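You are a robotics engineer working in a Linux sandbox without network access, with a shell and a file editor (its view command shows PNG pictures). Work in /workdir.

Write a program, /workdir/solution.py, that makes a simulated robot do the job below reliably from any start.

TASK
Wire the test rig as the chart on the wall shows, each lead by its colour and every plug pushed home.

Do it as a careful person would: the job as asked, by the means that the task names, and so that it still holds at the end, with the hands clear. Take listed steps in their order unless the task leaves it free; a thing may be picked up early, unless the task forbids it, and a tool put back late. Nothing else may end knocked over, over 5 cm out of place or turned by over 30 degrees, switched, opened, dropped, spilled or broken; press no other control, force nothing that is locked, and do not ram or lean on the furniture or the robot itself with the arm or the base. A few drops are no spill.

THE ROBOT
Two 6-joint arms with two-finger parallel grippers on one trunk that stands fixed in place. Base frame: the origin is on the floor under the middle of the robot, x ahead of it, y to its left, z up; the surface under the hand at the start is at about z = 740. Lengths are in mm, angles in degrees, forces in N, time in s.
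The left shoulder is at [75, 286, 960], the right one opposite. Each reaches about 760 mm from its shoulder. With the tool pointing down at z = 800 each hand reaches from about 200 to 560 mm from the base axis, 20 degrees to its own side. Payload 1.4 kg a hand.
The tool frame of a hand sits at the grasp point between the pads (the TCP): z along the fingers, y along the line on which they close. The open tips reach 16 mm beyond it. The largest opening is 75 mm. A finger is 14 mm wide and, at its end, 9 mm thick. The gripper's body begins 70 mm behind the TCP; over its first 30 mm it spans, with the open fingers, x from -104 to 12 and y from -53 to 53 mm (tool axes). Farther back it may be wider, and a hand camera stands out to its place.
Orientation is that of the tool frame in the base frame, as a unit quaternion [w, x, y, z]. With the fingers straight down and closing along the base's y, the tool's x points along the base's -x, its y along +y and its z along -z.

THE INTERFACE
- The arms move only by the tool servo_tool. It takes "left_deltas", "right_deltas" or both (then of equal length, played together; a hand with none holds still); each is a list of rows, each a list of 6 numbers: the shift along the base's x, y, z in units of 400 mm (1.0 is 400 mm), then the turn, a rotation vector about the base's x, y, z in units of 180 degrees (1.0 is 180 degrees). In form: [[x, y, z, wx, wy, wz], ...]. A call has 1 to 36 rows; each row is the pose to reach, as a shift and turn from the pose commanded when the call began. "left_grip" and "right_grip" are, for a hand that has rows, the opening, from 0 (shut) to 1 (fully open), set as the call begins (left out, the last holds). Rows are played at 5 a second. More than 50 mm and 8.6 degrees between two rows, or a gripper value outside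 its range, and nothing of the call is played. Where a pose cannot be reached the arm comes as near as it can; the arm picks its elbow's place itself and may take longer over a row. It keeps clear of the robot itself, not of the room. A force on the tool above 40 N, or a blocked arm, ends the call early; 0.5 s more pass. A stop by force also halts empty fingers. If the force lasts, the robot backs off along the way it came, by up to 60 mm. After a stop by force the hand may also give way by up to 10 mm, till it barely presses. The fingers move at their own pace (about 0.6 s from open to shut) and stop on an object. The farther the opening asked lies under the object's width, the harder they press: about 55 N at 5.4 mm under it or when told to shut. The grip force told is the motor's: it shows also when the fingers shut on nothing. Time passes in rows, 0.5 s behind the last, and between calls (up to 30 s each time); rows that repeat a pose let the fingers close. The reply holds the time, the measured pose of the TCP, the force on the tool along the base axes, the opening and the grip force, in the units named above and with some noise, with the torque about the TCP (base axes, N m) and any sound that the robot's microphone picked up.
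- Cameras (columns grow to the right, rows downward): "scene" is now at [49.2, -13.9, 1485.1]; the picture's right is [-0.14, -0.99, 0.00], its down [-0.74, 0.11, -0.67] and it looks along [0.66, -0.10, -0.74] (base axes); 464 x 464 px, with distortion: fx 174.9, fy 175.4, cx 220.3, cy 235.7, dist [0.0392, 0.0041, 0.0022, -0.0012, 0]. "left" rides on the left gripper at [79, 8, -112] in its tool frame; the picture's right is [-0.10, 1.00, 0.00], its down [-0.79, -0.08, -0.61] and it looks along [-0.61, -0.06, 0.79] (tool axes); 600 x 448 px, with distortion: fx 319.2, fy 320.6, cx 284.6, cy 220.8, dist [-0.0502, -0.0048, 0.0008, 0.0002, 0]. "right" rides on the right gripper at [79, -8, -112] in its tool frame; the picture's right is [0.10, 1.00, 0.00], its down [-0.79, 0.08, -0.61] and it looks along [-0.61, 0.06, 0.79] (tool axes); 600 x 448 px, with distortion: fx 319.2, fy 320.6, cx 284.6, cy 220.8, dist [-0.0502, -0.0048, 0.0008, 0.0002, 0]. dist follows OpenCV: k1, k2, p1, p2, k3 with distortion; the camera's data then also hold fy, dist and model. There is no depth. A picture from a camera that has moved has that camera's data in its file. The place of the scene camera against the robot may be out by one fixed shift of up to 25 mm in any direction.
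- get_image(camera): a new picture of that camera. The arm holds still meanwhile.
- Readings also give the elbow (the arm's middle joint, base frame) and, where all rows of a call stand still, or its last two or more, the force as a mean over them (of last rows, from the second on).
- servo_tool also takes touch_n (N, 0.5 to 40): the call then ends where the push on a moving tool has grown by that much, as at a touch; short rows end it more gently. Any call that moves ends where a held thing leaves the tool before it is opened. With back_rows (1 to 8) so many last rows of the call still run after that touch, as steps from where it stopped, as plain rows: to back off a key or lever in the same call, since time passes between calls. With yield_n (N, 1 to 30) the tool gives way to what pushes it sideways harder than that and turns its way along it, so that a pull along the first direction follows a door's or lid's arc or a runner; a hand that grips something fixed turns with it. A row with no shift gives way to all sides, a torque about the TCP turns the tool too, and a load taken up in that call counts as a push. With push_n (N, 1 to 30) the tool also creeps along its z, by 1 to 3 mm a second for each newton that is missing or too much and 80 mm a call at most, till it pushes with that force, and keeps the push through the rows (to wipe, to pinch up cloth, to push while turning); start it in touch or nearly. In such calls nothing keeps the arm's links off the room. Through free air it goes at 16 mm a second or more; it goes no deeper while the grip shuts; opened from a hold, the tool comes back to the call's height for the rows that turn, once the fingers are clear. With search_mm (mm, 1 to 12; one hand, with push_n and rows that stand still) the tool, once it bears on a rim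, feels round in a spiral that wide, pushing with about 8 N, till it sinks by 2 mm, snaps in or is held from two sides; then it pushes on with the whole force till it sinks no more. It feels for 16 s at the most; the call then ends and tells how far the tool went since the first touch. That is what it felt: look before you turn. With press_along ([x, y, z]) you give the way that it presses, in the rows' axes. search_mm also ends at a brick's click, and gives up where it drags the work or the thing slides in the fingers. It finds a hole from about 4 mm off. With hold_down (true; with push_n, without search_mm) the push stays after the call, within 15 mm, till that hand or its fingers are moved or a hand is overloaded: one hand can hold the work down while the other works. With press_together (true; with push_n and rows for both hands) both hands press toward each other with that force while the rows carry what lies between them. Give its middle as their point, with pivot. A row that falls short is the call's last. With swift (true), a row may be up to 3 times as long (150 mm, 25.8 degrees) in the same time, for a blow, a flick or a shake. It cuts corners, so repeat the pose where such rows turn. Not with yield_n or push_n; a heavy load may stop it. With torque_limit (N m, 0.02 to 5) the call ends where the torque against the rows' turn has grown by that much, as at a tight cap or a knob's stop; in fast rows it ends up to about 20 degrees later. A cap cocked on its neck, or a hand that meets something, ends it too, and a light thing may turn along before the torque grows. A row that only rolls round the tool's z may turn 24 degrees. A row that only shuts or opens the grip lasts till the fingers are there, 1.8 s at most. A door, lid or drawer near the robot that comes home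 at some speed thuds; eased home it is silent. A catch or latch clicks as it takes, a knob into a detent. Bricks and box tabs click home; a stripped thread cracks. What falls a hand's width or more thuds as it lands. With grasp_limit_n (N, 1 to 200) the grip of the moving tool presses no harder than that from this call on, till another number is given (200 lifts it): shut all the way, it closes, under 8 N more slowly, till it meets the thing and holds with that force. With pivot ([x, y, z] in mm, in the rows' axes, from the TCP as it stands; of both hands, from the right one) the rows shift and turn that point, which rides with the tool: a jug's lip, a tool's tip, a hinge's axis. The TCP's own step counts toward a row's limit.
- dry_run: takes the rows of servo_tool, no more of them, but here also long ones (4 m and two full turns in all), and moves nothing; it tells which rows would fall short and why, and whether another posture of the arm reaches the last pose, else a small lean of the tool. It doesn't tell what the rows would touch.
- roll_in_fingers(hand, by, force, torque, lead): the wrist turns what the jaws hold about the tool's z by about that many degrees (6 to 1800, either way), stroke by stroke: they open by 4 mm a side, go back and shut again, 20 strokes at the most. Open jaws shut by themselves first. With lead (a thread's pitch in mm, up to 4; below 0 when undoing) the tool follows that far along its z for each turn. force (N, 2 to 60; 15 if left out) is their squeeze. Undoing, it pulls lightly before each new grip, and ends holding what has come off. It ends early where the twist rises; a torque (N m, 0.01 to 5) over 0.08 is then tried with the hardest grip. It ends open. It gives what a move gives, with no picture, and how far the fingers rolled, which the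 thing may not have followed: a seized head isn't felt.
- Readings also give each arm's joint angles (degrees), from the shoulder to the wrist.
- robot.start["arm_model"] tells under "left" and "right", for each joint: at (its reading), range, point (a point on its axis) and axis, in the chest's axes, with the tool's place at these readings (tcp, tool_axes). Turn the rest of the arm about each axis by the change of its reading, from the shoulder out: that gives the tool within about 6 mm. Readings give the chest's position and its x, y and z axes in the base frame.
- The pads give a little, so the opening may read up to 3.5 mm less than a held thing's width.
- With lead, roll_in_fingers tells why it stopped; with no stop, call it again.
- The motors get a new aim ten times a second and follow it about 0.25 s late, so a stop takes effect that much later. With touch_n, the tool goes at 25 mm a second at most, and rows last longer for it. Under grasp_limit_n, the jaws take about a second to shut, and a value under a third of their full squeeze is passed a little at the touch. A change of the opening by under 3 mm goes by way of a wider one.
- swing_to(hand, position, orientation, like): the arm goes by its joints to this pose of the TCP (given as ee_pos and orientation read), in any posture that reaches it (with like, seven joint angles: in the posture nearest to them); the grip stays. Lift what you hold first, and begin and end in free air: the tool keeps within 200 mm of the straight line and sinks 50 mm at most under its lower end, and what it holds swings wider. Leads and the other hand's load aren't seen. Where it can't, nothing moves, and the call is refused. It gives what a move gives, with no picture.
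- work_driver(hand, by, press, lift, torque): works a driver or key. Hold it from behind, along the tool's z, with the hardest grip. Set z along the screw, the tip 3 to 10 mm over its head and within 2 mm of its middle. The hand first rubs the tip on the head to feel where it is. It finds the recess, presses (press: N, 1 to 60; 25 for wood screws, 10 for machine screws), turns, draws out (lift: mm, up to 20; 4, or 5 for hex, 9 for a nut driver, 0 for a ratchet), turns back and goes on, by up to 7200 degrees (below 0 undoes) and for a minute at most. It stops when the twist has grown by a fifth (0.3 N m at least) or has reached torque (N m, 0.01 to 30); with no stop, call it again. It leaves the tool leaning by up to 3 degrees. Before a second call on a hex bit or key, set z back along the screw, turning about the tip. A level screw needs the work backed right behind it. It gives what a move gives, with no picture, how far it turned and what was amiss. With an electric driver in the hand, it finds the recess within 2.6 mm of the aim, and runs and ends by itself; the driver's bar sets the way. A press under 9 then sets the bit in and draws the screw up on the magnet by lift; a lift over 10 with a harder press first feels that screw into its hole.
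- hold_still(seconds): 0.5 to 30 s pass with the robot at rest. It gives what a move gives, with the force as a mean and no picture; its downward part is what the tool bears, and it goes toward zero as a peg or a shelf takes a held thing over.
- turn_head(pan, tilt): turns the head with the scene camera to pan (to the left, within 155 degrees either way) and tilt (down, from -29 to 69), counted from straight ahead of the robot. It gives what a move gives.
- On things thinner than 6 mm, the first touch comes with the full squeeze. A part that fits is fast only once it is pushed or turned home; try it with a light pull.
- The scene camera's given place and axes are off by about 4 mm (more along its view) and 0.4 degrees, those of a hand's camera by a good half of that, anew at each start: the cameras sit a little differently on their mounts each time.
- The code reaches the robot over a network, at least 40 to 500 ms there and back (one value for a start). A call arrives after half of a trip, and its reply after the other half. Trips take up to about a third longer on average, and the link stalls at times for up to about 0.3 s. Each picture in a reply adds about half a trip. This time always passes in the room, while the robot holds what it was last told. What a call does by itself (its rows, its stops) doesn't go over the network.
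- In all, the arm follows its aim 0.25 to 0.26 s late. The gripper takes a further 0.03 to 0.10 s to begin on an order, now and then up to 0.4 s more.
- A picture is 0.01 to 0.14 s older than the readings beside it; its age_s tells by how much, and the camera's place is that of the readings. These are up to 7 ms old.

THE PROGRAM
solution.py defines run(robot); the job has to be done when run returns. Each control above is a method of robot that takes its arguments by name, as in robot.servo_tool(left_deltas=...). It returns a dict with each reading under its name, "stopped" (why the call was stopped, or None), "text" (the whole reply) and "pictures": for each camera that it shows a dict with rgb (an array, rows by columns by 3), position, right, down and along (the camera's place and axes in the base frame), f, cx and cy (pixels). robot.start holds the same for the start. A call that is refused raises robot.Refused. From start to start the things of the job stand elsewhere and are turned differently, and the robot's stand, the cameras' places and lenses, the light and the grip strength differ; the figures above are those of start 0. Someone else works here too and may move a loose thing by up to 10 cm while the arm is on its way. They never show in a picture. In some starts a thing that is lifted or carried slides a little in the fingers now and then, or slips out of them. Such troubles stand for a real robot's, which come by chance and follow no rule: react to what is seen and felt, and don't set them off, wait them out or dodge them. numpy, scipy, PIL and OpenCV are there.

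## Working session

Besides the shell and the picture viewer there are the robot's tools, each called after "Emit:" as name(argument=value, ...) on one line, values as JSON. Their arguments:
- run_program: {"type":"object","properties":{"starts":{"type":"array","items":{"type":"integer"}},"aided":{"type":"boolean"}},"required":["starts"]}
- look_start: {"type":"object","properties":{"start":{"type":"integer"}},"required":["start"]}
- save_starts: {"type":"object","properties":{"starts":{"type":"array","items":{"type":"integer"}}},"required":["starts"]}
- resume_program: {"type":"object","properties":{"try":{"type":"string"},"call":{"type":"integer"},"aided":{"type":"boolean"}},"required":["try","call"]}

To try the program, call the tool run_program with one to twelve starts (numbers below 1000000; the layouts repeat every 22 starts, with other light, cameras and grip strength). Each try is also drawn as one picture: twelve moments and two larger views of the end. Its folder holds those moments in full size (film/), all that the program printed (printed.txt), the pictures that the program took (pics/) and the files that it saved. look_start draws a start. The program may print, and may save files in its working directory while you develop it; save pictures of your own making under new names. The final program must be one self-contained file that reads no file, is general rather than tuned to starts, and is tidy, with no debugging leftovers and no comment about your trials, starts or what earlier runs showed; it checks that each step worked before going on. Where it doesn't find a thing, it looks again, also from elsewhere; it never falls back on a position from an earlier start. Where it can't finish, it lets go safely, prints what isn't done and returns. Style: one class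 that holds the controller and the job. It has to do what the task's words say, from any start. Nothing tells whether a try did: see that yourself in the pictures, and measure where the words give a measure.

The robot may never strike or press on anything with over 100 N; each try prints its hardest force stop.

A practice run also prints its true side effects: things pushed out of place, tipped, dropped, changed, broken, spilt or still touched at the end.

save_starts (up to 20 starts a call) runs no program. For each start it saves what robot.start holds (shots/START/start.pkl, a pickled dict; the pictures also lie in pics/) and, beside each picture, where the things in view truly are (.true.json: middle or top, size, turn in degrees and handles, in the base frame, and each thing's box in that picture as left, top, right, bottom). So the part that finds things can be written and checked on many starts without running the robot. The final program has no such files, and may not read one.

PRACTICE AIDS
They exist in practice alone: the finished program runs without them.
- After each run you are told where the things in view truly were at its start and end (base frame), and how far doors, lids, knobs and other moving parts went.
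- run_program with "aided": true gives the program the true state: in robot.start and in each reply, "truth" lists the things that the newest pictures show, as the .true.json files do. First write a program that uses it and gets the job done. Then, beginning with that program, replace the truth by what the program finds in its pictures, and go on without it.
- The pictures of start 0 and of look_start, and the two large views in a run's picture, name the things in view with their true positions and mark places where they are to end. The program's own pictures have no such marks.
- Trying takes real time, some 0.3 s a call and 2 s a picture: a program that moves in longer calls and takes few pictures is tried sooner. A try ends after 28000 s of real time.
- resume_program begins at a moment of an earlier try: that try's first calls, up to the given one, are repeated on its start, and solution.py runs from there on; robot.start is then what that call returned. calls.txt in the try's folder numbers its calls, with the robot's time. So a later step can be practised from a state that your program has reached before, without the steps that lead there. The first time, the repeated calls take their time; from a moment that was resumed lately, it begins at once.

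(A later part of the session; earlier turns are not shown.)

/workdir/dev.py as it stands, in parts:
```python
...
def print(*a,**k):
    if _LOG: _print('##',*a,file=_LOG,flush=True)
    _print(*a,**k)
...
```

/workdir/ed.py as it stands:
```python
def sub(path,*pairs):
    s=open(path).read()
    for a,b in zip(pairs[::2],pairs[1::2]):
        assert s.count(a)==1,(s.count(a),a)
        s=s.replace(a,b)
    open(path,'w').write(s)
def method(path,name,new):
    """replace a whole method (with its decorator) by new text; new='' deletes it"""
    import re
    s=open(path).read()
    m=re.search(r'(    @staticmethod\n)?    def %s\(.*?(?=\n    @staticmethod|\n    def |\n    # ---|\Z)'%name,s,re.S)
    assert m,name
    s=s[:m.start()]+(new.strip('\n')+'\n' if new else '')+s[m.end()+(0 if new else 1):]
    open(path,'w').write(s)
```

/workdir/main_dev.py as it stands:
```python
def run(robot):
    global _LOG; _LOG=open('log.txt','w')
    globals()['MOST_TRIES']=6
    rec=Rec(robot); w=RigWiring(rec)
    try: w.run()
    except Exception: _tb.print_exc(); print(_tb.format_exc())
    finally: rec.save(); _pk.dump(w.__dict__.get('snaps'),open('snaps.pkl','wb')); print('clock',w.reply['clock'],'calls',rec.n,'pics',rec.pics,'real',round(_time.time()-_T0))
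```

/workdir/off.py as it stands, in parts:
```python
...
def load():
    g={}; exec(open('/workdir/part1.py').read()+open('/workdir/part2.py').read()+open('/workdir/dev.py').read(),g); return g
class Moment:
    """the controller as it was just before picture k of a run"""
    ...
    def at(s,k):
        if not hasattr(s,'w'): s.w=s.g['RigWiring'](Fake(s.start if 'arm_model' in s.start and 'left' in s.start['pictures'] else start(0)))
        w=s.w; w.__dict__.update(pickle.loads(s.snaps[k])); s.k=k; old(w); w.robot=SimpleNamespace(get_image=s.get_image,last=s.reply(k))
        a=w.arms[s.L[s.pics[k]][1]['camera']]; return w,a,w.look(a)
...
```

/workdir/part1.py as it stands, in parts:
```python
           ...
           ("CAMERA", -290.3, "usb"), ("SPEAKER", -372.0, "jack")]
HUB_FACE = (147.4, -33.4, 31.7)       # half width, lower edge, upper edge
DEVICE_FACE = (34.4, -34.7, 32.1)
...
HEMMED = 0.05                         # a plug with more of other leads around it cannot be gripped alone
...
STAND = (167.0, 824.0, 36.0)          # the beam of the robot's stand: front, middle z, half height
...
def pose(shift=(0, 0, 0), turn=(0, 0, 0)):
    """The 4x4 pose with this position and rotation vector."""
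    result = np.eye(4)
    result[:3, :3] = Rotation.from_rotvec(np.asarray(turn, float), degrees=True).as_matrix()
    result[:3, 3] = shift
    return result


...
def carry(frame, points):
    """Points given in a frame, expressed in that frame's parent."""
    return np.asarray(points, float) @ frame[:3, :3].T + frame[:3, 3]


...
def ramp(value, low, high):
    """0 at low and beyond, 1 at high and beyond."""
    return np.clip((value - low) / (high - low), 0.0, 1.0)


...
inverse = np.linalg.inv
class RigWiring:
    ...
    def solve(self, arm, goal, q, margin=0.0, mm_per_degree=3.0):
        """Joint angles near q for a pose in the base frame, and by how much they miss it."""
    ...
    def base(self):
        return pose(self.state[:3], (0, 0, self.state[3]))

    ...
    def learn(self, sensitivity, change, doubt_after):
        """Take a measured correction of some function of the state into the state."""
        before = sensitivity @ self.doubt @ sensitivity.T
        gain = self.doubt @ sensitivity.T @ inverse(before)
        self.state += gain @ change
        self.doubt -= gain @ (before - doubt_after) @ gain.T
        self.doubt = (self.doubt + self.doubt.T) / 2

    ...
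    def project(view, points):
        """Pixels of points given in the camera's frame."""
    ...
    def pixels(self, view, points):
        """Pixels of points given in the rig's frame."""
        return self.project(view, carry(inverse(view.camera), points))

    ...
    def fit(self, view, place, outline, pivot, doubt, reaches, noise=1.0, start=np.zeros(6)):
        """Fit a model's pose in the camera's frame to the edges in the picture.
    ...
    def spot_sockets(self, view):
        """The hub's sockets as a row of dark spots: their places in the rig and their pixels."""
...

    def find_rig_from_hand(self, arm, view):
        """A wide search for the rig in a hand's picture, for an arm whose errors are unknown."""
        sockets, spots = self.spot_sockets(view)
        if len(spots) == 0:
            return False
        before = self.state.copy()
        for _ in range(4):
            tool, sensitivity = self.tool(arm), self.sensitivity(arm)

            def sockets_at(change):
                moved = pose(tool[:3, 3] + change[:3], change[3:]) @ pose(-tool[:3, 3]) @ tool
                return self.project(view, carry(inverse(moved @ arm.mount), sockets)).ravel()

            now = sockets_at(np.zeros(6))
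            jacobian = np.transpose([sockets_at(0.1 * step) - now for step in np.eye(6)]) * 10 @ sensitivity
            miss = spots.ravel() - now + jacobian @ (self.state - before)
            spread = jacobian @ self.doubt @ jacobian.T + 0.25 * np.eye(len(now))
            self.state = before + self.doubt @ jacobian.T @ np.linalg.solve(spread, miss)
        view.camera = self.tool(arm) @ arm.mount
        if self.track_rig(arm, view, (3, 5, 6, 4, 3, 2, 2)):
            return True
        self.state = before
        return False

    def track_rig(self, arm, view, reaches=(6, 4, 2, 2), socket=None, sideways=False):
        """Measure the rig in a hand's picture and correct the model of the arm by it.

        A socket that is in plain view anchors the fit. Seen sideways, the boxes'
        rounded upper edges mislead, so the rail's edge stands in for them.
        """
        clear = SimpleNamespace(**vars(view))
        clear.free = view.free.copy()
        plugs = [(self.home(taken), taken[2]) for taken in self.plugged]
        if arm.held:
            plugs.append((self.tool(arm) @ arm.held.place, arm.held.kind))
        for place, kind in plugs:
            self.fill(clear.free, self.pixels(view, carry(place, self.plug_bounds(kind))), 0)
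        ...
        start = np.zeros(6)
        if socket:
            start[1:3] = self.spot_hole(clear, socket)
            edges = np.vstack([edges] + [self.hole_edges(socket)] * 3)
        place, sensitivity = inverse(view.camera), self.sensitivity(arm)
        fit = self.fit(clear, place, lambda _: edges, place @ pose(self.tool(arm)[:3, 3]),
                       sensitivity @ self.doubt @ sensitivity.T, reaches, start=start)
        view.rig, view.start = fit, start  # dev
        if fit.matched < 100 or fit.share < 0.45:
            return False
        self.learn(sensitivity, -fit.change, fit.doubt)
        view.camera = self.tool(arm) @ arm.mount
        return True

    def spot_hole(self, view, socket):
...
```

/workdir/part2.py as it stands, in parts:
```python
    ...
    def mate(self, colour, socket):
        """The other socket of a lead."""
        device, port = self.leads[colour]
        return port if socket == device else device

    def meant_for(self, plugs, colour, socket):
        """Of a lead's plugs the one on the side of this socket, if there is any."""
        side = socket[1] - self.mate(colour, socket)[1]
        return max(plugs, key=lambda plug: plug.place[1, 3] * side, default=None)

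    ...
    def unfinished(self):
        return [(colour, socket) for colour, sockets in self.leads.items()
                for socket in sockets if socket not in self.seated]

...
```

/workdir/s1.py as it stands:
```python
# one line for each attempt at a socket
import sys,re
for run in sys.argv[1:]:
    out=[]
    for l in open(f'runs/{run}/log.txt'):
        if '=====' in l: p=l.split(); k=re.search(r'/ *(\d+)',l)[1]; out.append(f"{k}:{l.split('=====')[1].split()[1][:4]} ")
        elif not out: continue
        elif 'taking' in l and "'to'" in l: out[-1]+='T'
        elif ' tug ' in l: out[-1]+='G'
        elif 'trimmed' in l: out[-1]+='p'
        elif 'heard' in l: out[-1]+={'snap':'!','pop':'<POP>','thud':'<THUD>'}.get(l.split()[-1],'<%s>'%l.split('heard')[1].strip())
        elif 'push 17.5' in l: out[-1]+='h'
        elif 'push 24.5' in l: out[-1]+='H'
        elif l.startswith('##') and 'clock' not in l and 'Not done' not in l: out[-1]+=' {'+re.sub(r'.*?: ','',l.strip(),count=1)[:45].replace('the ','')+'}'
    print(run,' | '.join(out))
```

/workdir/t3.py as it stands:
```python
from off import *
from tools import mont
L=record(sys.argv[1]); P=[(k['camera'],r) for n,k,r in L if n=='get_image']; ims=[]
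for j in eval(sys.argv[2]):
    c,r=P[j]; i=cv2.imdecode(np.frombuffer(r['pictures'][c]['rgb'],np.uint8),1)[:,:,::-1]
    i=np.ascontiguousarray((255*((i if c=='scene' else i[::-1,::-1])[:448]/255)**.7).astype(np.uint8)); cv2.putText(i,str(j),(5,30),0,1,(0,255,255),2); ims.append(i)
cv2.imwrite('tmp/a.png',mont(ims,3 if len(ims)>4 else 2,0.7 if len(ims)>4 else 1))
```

View /workdir/tmp/a.png

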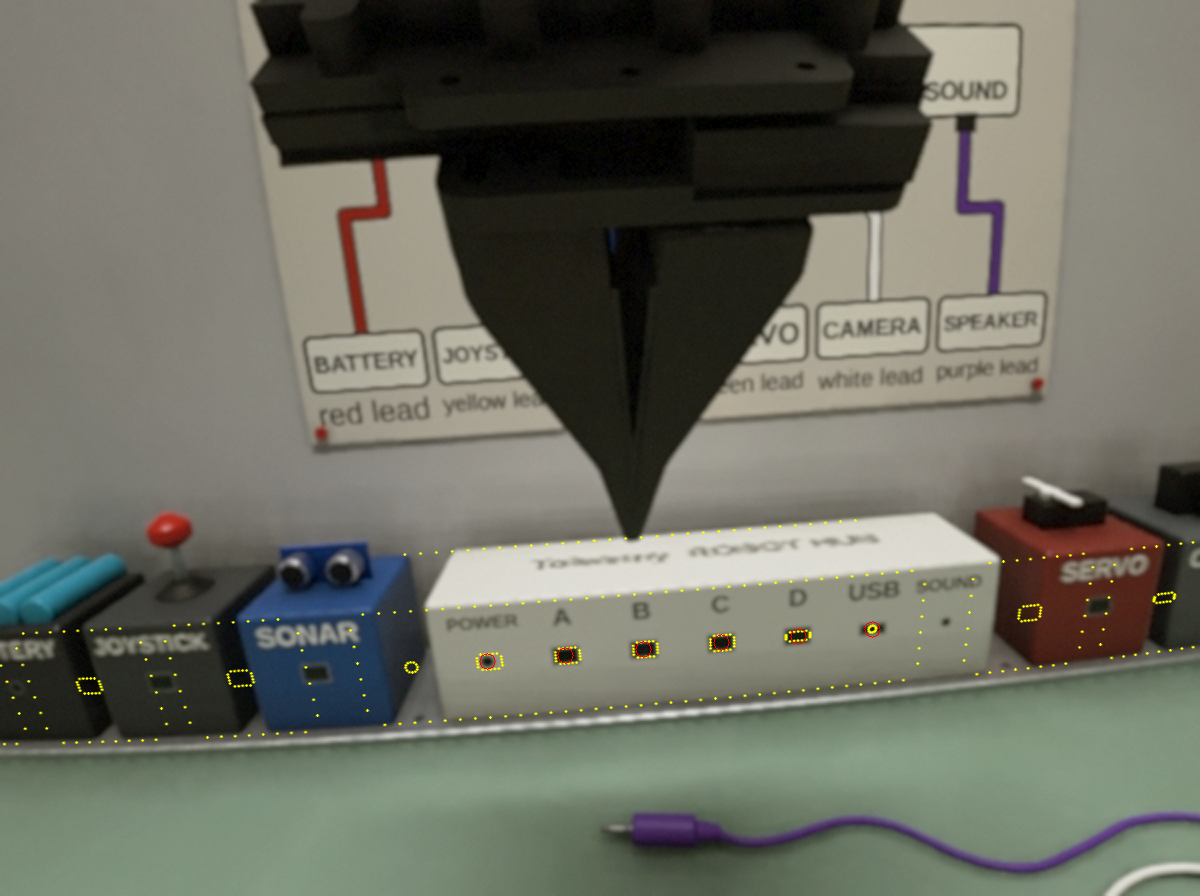

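```bash
cd /workdir && cat > tmp/e1.py <<'E'
from ed import *
method('part1.py','find_rig_from_hand','''
    def align_to_spots(self, arm, view, sockets, spots):
        """Change the state so that these places in the rig are seen at these pixels."""
        before = self.state.copy()
        for _ in range(4):
            tool, sensitivity = self.tool(arm), self.sensitivity(arm)

            def sockets_at(change):
                moved = pose(tool[:3, 3] + change[:3], change[3:]) @ pose(-tool[:3, 3]) @ tool
                return self.project(view, carry(inverse(moved @ arm.mount), sockets)).ravel()

            now = sockets_at(np.zeros(6))
            jacobian = np.transpose([sockets_at(0.1 * step) - now for step in np.eye(6)]) * 10 @ sensitivity
            miss = spots.ravel() - now + jacobian @ (self.state - before)
            spread = jacobian @ self.doubt @ jacobian.T + 0.25 * np.eye(len(now))
            self.state = before + self.doubt @ jacobian.T @ np.linalg.solve(spread, miss)
        view.camera = self.tool(arm) @ arm.mount

    def find_rig_from_hand(self, arm, view):
        """A wide search for the rig in a hand's picture, for an arm whose errors are unknown.

        The row of spots also fits one socket to either side, so the rig's edges have to decide.
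        """
        sockets, spots = self.spot_sockets(view)
        if len(spots) == 0:
            return False
        state, doubt, results = self.state, self.doubt, []
        for shift in (0, PORT_PITCH, -PORT_PITCH):
            self.state, self.doubt = state.copy(), doubt.copy()
            self.align_to_spots(arm, view, sockets + (0, shift, 0), spots)
            results.append((self.track_rig(arm, view, (3, 5, 6, 4, 3, 2, 2)), self.state, self.doubt))
        view.results = [r[0] for r in results]  # dev
        _, second, best = sorted(results, key=lambda result: result[0])
        found = best[0] > max(second[0] + 0.08, 0.65)
        self.state, self.doubt = best[1:] if found else (state, doubt)
        return found
''')
sub('part1.py',
'''        """Measure the rig in a hand's picture and correct the model of the arm by it.

''','''        """Measure the rig in a hand's picture and correct the model of the arm by it.

        Gives the share of the rig's edges that match, or 0 if the rig is not made out.
''',
'''        if fit.matched < 100 or fit.share < 0.45:
            return False
        self.learn(sensitivity, -fit.change, fit.doubt)
        view.camera = self.tool(arm) @ arm.mount
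        return True
''','''        if fit.matched < 100 or fit.share < 0.45:
            return 0.0
        self.learn(sensitivity, -fit.change, fit.doubt)
        view.camera = self.tool(arm) @ arm.mount
        return fit.share
''',
'''HUB_FACE = (''','''PORT_PITCH = 40.0
HUB_FACE = (''')
E
PYTHONPATH=. python tmp/e1.py && cat > t96.py <<'E'
from off import *
import glob,os
from multiprocessing import Pool
g=load()
def one(run):
    try: M=Moment(run,g)
    except Exception as e: return []
    out=[]; prev=None
    for k in range(1,14):
        if k not in M.snaps: continue
        d=pickle.loads(M.snaps[k]); cam=M.L[M.pics[k]][1]['camera']; a=d['arms'][cam]
        if np.abs(d['state'][a.lasting]).max()==0 or np.abs(np.diag(d['doubt'])[a.lasting]-[2.25,2.25,2.25,4,4,6.25]).max()<1e-6:
            if a.opening>5: continue
            w,a,v=M.at(k); ok=w.find_rig_from_hand(a,v)
            out.append((run,k,cam,ok,np.round(getattr(v,'results',[0,0,0]),2)))
    return out
runs=[r for r in sorted(os.listdir('runs')) if r[:3] in('032','033','034','035','041','044','047')]
with Pool(8) as p: R=[x for o in p.map(one,runs) for x in o]
S=np.array([np.sort(r[4]) for r in R]); print(len(R)); print('best',np.percentile(S[:,2],[0,2,10,50,100])); print('second',np.percentile(S[:,1],[0,50,90,98,100])); print('margin',np.percentile(S[:,2]-S[:,1],[0,2,10,50]))
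for r in R:
    if not r[3] or r[4].argmax()!=0 or np.sort(r[4])[2]-np.sort(r[4])[1]<0.15: print(r)
E
nproc; time python t96.py
```

```text
2
162
best [0.84 0.86 0.88 0.93 0.97]
second [0.54 0.63 0.65 0.66 0.66]
margin [0.22 0.22 0.25 0.3 ]
('047_start188', 9, 'left', np.True_, array([0.63, 0.88, 0.  ]))
real	0m23.080s
user	0m39.216s
sys	0m4.446s
```

```bash
cd /workdir && sed -i 's/found = best\[0\] > max(second\[0\] + 0.08, 0.65)/found = best[0] > max(second[0] + 0.08, 0.72)/' part1.py; python s1.py $(ls runs | grep -E "^0(3[2-5]|41|47)_start(16|38|60|82|104|126|148|192|214|240|230|195)$") | cut -c1-520; python t3.py 047_start214 "[]" 2>/dev/null; grep -n "===== purple SOUND" runs/047_start192/log.txt runs/047_start214/log.txt
```

```text
032_start82 13:SONA p!h | 20:A p!h | 27:JOYS p!h | 34:B p!h | 41:POWE Gp!hhH | 53:BATT Tp!h | 65:CAME p!hhH | 75:USB p!h | 82:SPEA  {purple plug was lost from view} | 86:SPEA  {purple plug was lost from view} | 90:SOUN p!h | 100:SERV Tp!h | 110:D p!h | 117:SPEA Tp!h | 142:USB hH {## All plugs are home.}
034_start104 13:SONA p!h | 20:A p!h | 27:JOYS p!h | 34:B p!h | 41:POWE Gp!h | 51:BATT Tp!h | 62:CAME p!h | 69:USB p!h | 76:SPEA p!h | 84:SOUN ph!HhH | 93:SERV T {fingers did not shut on green plug al} | 100:SERV GTpp!h | 118:D p!h | 137:USB hH {## All plugs are home.}
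041_start148 13:SONA p!hhH | 22:A p!h | 29:JOYS p!h | 36:B p!h | 43:POWE Gp!h | 53:BATT Tp!h | 64:CAME p!h | 71:USB p!h | 78:SPEA ph!H | 85:SOUN phHhH {plug is not home} | 95:SOUN hH {plug is not home} | 99:SERV Tpph {arm was stopped: stopped in row 19 (right}p!h | 114:D p!h | 121:SOUN Tp!h | 147:USB hH {## All plugs are home.}
047_start192 13:SONA p!h | 20:A p!h | 27:JOYS p!h | 34:B p!h | 41:POWE Gp!h | 51:BATT Tph {arm was stopped: stopped in row 16 (left }!h | 65:CAME p!h | 72:USB p!h | 79:SPEA p!h | 86:SOUN ph {arm was stopped: stopped in row 17 (right}ppppp {purple plug did not go into SOUND} | 102:SOUN p!h | 109:SERV Tpppp!h | 127:D p!h | 146:BATT  | 147:USB hH {## All plugs are home.}
047_start195 13:POWE Tp!h | 25:BATT TphH!h | 37:B p!h | 44:JOYS ph {arm was stopped: stopped in row 15 (left }!h | 53:SONA p!h | 60:A p!h | 67:SPEA p!h | 74:SOUN ppp {purple plug does not sit right in fin} | 88:SOUN p!h | 95:CAME p!h | 102:USB p!h | 109:SERV GTTppp!h | 136:D p!h {## All plugs are home.}
047_start214 13:SONA p!h | 20:A p!h | 27:JOYS p!h | 34:B p!h | 41:POWE G {red plug does not sit right in finger} | 50:BATT Tp!h | 60:POWE p!h | 67:CAME pp!h | 76:USB p!h | 83:SPEA p!h | 90:SOUN phHhH {plug is not home} | 100:SOUN hH {plug is not home} | 104:SERV Tppp!hhH | 120:D p!h | 127:SOUN Tph {arm was stopped: stopped in row 18 (right}phHphHp!h | 162:USB hH {## All plugs are home.}
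047_start230 13:A Tp!h | 26:SONA p!h | 33:BATT phH!h | 42:POWE p!h | 49:JOYS p!h | 56:B p!h | 63:CAME p!h | 70:USB p!h | 77:SPEA ph {purple plug does not sit right in fin} | 85:SPEA p!h | 92:SOUN p!h | 99:SERV GTp!h | 112:D p!h {## All plugs are home.}
047_start240 13:SOUN Tph!H | 23:SPEA TphH {plug is not home} | 36:SPEA p!h | 46:SONA p!h | 53:A p!h | 60:BATT p!h | 67:POWE p!h | 74:B Gp!h | 84:JOYS Tp!h | 96:CAME p!h | 103:USB p!h | 110:SERV p!h | 117:D p!h {## All plugs are home.}
runs/047_start192/log.txt:199: 308/ 86 ===== purple SOUND clock 607.0 real 601
runs/047_start192/log.txt:263: 391/102 ===== purple SOUND clock 763.0 real 823
runs/047_start214/log.txt:207: 327/ 90 ===== purple SOUND clock 686.0 real 658
runs/047_start214/log.txt:236: 370/100 ===== purple SOUND clock 785.5 real 773
runs/047_start214/log.txt:314: 495/127 ===== purple SOUND clock 1057.3 real 1010
```

```bash
cd /workdir && cat > t97.py <<'E'
from off import *
import glob,re,copy
g=load(); W=g['RigWiring']
best={}
for f in sorted(glob.glob('runs/0[34]*_start*/snaps.pkl')):
    r=f.split('/')[1]
    if r[:3] in('032','033','034','035','041','044','047') and r!='047_start188': best[int(r.split('start')[1])%22]=r
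def order(w,rank):
    out=[]
    while w.unfinished():
        c,s=min(w.unfinished(),key=lambda j:rank(w,*j))
        p=w.meant_for(w.loose.get(c,[]),c,s); w.loose[c]=[q for q in w.loose[c] if q is not p]; w.seated[s]=1
        hit=[f'{o[:3]}({q.place[0,3]:.0f},{q.place[1,3]-s[1]:.0f})' for o in w.loose if o!=c for q in w.loose[o] if q.place[0,3]>-125 and abs(q.place[1,3]-s[1])<45]
        out.append(s[0][:4]+''.join('>'+h for h in hit))
    return out
def new(w,c,s):
    k=W.rank(w,c,s)
    front=any(q.place[0,3]>X and abs(q.place[1,3]-s[1])<Y for o in w.loose if o!=c for q in w.loose[o])
    return (k[0],front)+k[1:]
X,Y=map(float,sys.argv[1:3])
for n in sorted(best):
    S=dict(pickle.load(open(f'runs/{best[n]}/snaps.pkl','rb'))); res=[]
    for rank in (W.rank,new):
        w=object.__new__(W); w.__dict__.update(pickle.loads(S[14]))
        for l in w.loose.values():
            for p in l:
                if not hasattr(p,'beside'): p.beside='red'
        res.append(order(w,rank))
    print(n,' '.join(res[0]))
    if res[0]!=res[1]: print('  ->',' '.join(res[1]))
E
python t97.py -105 32
```

```text
0 SONA A JOYS B BATT POWE SOUN SPEA CAME USB SERV D
1 SONA A JOYS B BATT POWE SPEA SOUN CAME USB SERV D
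2 A SONA JOYS B BATT POWE SPEA SOUN CAME USB SERV D
3 A SONA JOYS B BATT POWE SPEA SOUN CAME USB SERV D
4 SONA A JOYS B BATT POWE SOUN SPEA CAME USB SERV D
5 SONA A JOYS B BATT POWE SPEA SOUN CAME USB SERV D
6 SONA A JOYS B POWE BATT SPEA SOUN CAME USB D SERV
7 A SONA JOYS B BATT POWE USB CAME SERV D SPEA SOUN
8 A SONA JOYS B>pur(-103,-17) BATT POWE CAME>pur(-95,-38) USB SPEA SOUN SERV D
  -> A SONA JOYS BATT POWE CAME>pur(-95,-38) USB SPEA SOUN B SERV D
9 SONA A JOYS B BATT POWE USB>pur(-112,44) CAME SPEA SOUN SERV D
10 A>whi(-109,-43) SONA BATT POWE JOYS B>whi(-109,-3) CAME USB>pur(-86,17) SPEA SOUN SERV D
  -> A>whi(-109,-43) SONA BATT POWE JOYS B>whi(-109,-3) CAME SPEA SOUN USB SERV D
11 A SONA JOYS B BATT POWE SPEA SOUN CAME USB D SERV
12 SONA A>pur(-79,-40) BATT POWE JOYS B>pur(-79,-0) SERV D CAME USB SPEA SOUN
  -> SONA A>pur(-79,-40) BATT POWE JOYS SERV D CAME USB SPEA SOUN B
13 A SONA JOYS B POWE BATT SPEA SOUN CAME USB SERV D
14 SONA A B JOYS POWE BATT SPEA SOUN CAME USB SERV D
15 A SONA POWE BATT JOYS B>gre(-113,-13) SPEA SOUN SERV D CAME USB
16 SONA A JOYS B POWE BATT CAME USB>pur(-75,34) SPEA SOUN SERV D
17 B>blu(-76,27) JOYS SONA A BATT POWE SPEA SOUN CAME USB SERV D
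  -> JOYS BATT>blu(-113,43) POWE SONA A B SPEA SOUN CAME USB SERV D
18 A SONA BATT POWE JOYS B>pur(-71,-8) SPEA>whi(-65,-32) SOUN CAME USB SERV D
  -> A SONA BATT POWE JOYS SOUN B CAME SPEA USB SERV D
19 POWE BATT B>blu(-75,27) JOYS SONA A SPEA SOUN CAME USB SERV D
  -> POWE BATT JOYS SONA A B SPEA SOUN CAME USB SERV D
20 SOUN SPEA SONA A>whi(-112,-42) BATT POWE B>whi(-112,-2) JOYS CAME USB SERV D
21 A SONA JOYS B BATT POWE SPEA SOUN CAME USB SERV D
```

```bash
cd /workdir && cat > tmp/e1.py <<'E'
from ed import *
method('part2.py','rank','''
    def shuts_in(self, colour, socket):
        """Whether a lead's second plug would close its loop over a plug of a neighbouring lead."""
        side = np.sign(self.leads[colour][0][1])
        neighbours = [other for other, (device, _) in self.leads.items()
                      if other != colour and device[1] * side > 0]
        return self.mate(colour, socket) in self.seated and any(
            plug.place[0, 3] > -105 and abs(plug.place[1, 3] - socket[1]) < 45
            for other in neighbours for plug in self.loose.get(other, []))

    def rank(self, colour, socket):
        """Sorts the plugs into the order of the work.

        What has failed twice, or would shut a plug in, waits. A lead that lies below the other
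        side's sockets goes ahead. The rest goes side by side and lead by lead: upper leads before
        those that they lie on, and so that no lead comes to hang over loose plugs. Of a lead's
        plugs the one that lies nearer to the rig or to the stand goes first.
        """
        device, port = self.leads[colour]
        low, high = sorted((device[1], port[1]))
        others = [plug.place[:2, 3] for other in self.loose if other != colour for plug in self.loose[other]]
        below = sum(ramp(x, -170, -30) ** 2 for x, y in others if low - 25 < y < high + 25)
        own = self.loose.get(colour, [])
        plug = self.meant_for(own, colour, socket)
        x = plug.place[0, 3] if plug else -150.0
        cramped = max(x + 70, self.base()[0, 3] + STAND[0] + 60 - x, 0.0)
        unwired = {other for other, _ in self.unfinished()}
        covered = any(plug.hemmed > 1.6 * HEMMED and plug.beside in unwired for plug in own)
        side, begun = np.sign(device[1]), bool({device, port} & set(self.seated))
        across = any(plug.place[0, 3] > -65 and plug.place[1, 3] * side < -15 for plug in own)
        return (self.failures[socket] // 2, self.shuts_in(colour, socket), not begun, covered or not across,
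                -side, covered, round(below, 1), -np.mean([plug.place[0, 3] for plug in own] or [-400]),
                -cramped, socket is port)
''')
E
PYTHONPATH=. python tmp/e1.py && python t97.py 1000 0 | cut -c1-110; awk '/===== purple SPEAKER/ && !f {f=1} f' runs/047_start240/log.txt | cut -c1-150 | head -42
```

```text
0 SONA A JOYS B BATT POWE SOUN SPEA CAME USB SERV D
1 SONA A JOYS B BATT POWE SPEA SOUN CAME USB SERV D
2 A SONA JOYS B BATT POWE SPEA SOUN CAME USB SERV D
3 A SONA JOYS B BATT POWE SPEA SOUN CAME USB SERV D
4 SONA A JOYS B BATT POWE SOUN SPEA CAME USB SERV D
5 SONA A JOYS B BATT POWE SPEA SOUN CAME USB SERV D
6 SONA A JOYS B POWE BATT SPEA SOUN CAME USB D SERV
7 A SONA JOYS B BATT POWE USB CAME SERV D SPEA SOUN
8 A SONA JOYS B>pur(-103,-17) BATT POWE CAME>pur(-95,-38) USB SPEA SOUN SERV D
9 SONA A JOYS B BATT POWE USB>pur(-112,44) CAME SPEA SOUN SERV D
10 A>whi(-109,-43) SONA BATT POWE JOYS B>whi(-109,-3) CAME SPEA SOUN USB SERV D
11 A SONA JOYS B BATT POWE SPEA SOUN CAME USB D SERV
12 SONA A>pur(-79,-40) BATT POWE JOYS B>pur(-79,-0) SERV D CAME USB SPEA SOUN
13 A SONA JOYS B POWE BATT SPEA SOUN CAME USB SERV D
14 SONA A B JOYS POWE BATT SPEA SOUN CAME USB SERV D
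15 A SONA POWE BATT JOYS B>gre(-113,-13) SPEA SOUN SERV D CAME USB
16 SONA A JOYS B POWE BATT CAME SPEA SOUN USB SERV D
17 B>blu(-76,27) JOYS SONA A BATT POWE SPEA SOUN CAME USB SERV D
18 A SONA BATT POWE JOYS B>pur(-71,-8) SPEA>whi(-65,-32) SOUN CAME USB SERV D
19 POWE BATT B>blu(-75,27) JOYS SONA A SPEA SOUN CAME USB SERV D
20 SOUN SPEA SONA A>whi(-112,-42) BATT POWE B>whi(-112,-2) JOYS CAME USB SERV D
21 A SONA JOYS B BATT POWE SPEA SOUN CAME USB SERV D
  68/ 23 ===== purple SPEAKER clock 127.0 real 148
  70/ 24 seen purple [-53 -311] [('[-28 -366]', -55, '[1.14 0.00]')]
  72/ 25 taking purple right [14 -44 33] ('to', '[-120 -402]', -40, True)
  74/ 26   hover ('[-27.8 -365.5 -35.9]', -56, '[1.04 0.75]')
  76/ 27   at [-30.7 -366.0 -34.2] -55 0.66 miss [1.2 2.7 10.1]
  78/ 28   at [-29.7 -365.2 -34.1] -56 0.75 miss [0.6 -1.7 -1.2]
  79/ 28   width 10.4 60.0
  84/ 29   hover ('[-116.8 -407.5 -35.0]', -57, '[0.94 0.62]')
  86/ 30   at [-116.3 -407.3 -35.1] -56 0.54 miss [3.6 0.6 1.5]
  88/ 31   at [-117.1 -407.4 -35.2] -56 0.56 miss [-2.5 -1.0 0.2]
  90/ 31   width 11.4 60.6
  93/ 32   rig 0.83 457 [-0.2 0.0] [-1.4 -0.6 -0.4 -0.3 0.1 0.1]
  95/ 33   rig 0.77 370 [-0.1 0.0 -0.2 -0.0 0.0 -0.0]
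  95/ 33   held 0.55 30 [-0.1 -4.1 -4.2]
  95/ 33   before [-4.7 0.1 0.5]
  96/ 33   push 0.0 [1.0 0.7 5.0] 
  98/ 33   trimmed [1.3 -0.4 5.0] 
  99/ 33   push 3.5 [19.0 -4.0 21.0] 
 100/ 33   push 3.5 [25.3 -5.7 5.2] 
 101/ 33   push 17.5 [25.4 -5.6 5.6] 
 102/ 33   push 24.5 [25.6 -5.2 5.4] 
 103/ 33   push 3.5 [25.8 -4.9 6.4] 
 108/ 34   gap SPEAKER [(-3.9, 0.2), (3.2, 0.11), (3.3, 0.11), (10.5, 0.18), (10.5, 0.26)] cover 0.0 rig 0.78 
 108/ 34   inspect SPEAKER [0 0 80] 0.78 225 [0.7 -0.3 0.5 -0.1 -0.1 0.2]
 110/ 35   gap SPEAKER [(1.5, 0.23), (1.9, 0.29), (3.4, 0.17), (4.9, 0.16), (12.6, 0.23)] cover 0.05 rig 0.8 
 110/ 35   inspect SPEAKER [0 0 -80] 0.8 203 [-0.4 -0.2 0.4 0.0 0.0 -0.2]
 112/ 36   gap SPEAKER [(1.9, 0.14), (1.9, 0.14), (2.0, 0.14), (2.1, 0.16), (12.5, 0.15)] cover 0.0 rig 0.79 
 112/ 36   inspect SPEAKER [10 -12 80] 0.79 339 [0.7 0.7 0.5 0.1 -0.2 0.0]
## purple plug for SPEAKER: the plug is not home
 114/ 36 ===== purple SPEAKER clock 214.7 real 247
 116/ 37   gap SPEAKER [(2.0, 0.13), (1.7, 0.15), (1.9, 0.1), (10.5, 0.19), (10.5, 0.19)] cover 0.0 rig 0.73 
 116/ 37   inspect SPEAKER [0 0 80] 0.73 207 [0.3 -1.0 0.7 -0.2 -0.1 0.1]
 118/ 38   gap SPEAKER [(1.8, 0.31), (1.8, 0.31), (3.6, 0.17), (4.1, 0.22), (12.6, 0.21)] cover 0.05 rig 0.84 
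 118/ 38   inspect SPEAKER [0 0 -80] 0.84 218 [-0.2 -0.4 -0.0 0.0 0.0 -0.2]
 120/ 39   gap SPEAKER [(1.9, 0.14), (1.9, 0.14), (2.2, 0.07), (2.9, 0.08), (12.7, 0.14)] cover 0.0 rig 0.82 
 120/ 39   inspect SPEAKER [10 -12 80] 0.82 350 [0.5 0.1 0.6 0.1 -0.2 -0.1]
 122/ 40 seen purple [-150 -372] [('[-30 -382]', -45, '[1.12 0.00]')]
 122/ 40 taking purple right [0 -45 0] 
 124/ 41   hover ('[-30.5 -381.7 -35.9]', -48, '[1.02 0.71]')
 126/ 42   at [-31.0 -381.3 -34.8] -46 0.76 miss [0.2 -0.3 11.7]
 128/ 43   at [-30.9 -382.1 -34.8] -45 0.71 miss [-1.3 0.2 -0.8]
 129/ 43   width 10.3 60.2
```

```bash
cd /workdir && ls && wc -l part1.py part2.py && cat mk.sh && ls runs | tail -15
```

```text
an1.py
an2.py
armfit.py
ba.py
ba2.py
ba3.py
base.py
col.py
dev.py
ed.py
fcal.py
fin.py
final.py
fing.py
jam1.py
job1.py
job2.py
job2b.py
job2c.py
job3.py
job4.py
job5.py
job6.py
job7.py
job8.py
job9.py
kin.py
lg.sh
main_dev.py
mk.sh
mos.py
off.py
off2.py
old
part1.py
part2.py
pics
res.py
runs
s1.py
shots
solution.py
start0
t1.py
t10.py
t11.py
t12.py
t13.py
t14.py
t15.py
t16.py
t17.py
t18.py
t19.py
t2.py
t20.py
t21.py
t22.py
t23.py
t24.py
t25.py
t26.py
t27.py
t28.py
t29.py
t3.py
t30.py
t31.py
t32.py
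t33.py
t34.py
t35.py
t36.py
t37.py
t38.py
t39.py
t4.py
t40.py
t41.py
t42.py
t43.py
t44.py
t45.py
t46.py
t47.py
t48.py
t49.py
t5.py
t50.py
t51.py
t52.py
t53.py
t54.py
t55.py
t56.py
t57.py
t6.py
t60.py
t61.py
t62.py
t63.py
t7.py
t70.py
t71.py
t72.py
t73.py
t74.py
t75.py
t76.py
t77.py
t78.py
t79.py
t8.py
t80.py
t81.py
t82.py
t83.py
t84.py
t85.py
t86.py
t87.py
t88.py
t89.py
t9.py
t90.py
t91.py
t92.py
t93.py
t94.py
t95.py
t96.py
t97.py
tmp
tools.py
v.sh
  1066 part1.py
   887 part2.py
  1953 total
#!/bin/bash
cd /workdir && cat part1.py part2.py dev.py main_dev.py > solution.py && python -c "import ast;ast.parse(open('solution.py').read())" && echo built
044_start208
045_start170
046_start170
047_start179
047_start188
047_start190
047_start191
047_start192
047_start193
047_start194
047_start195
047_start214
047_start218
047_start230
047_start240
```

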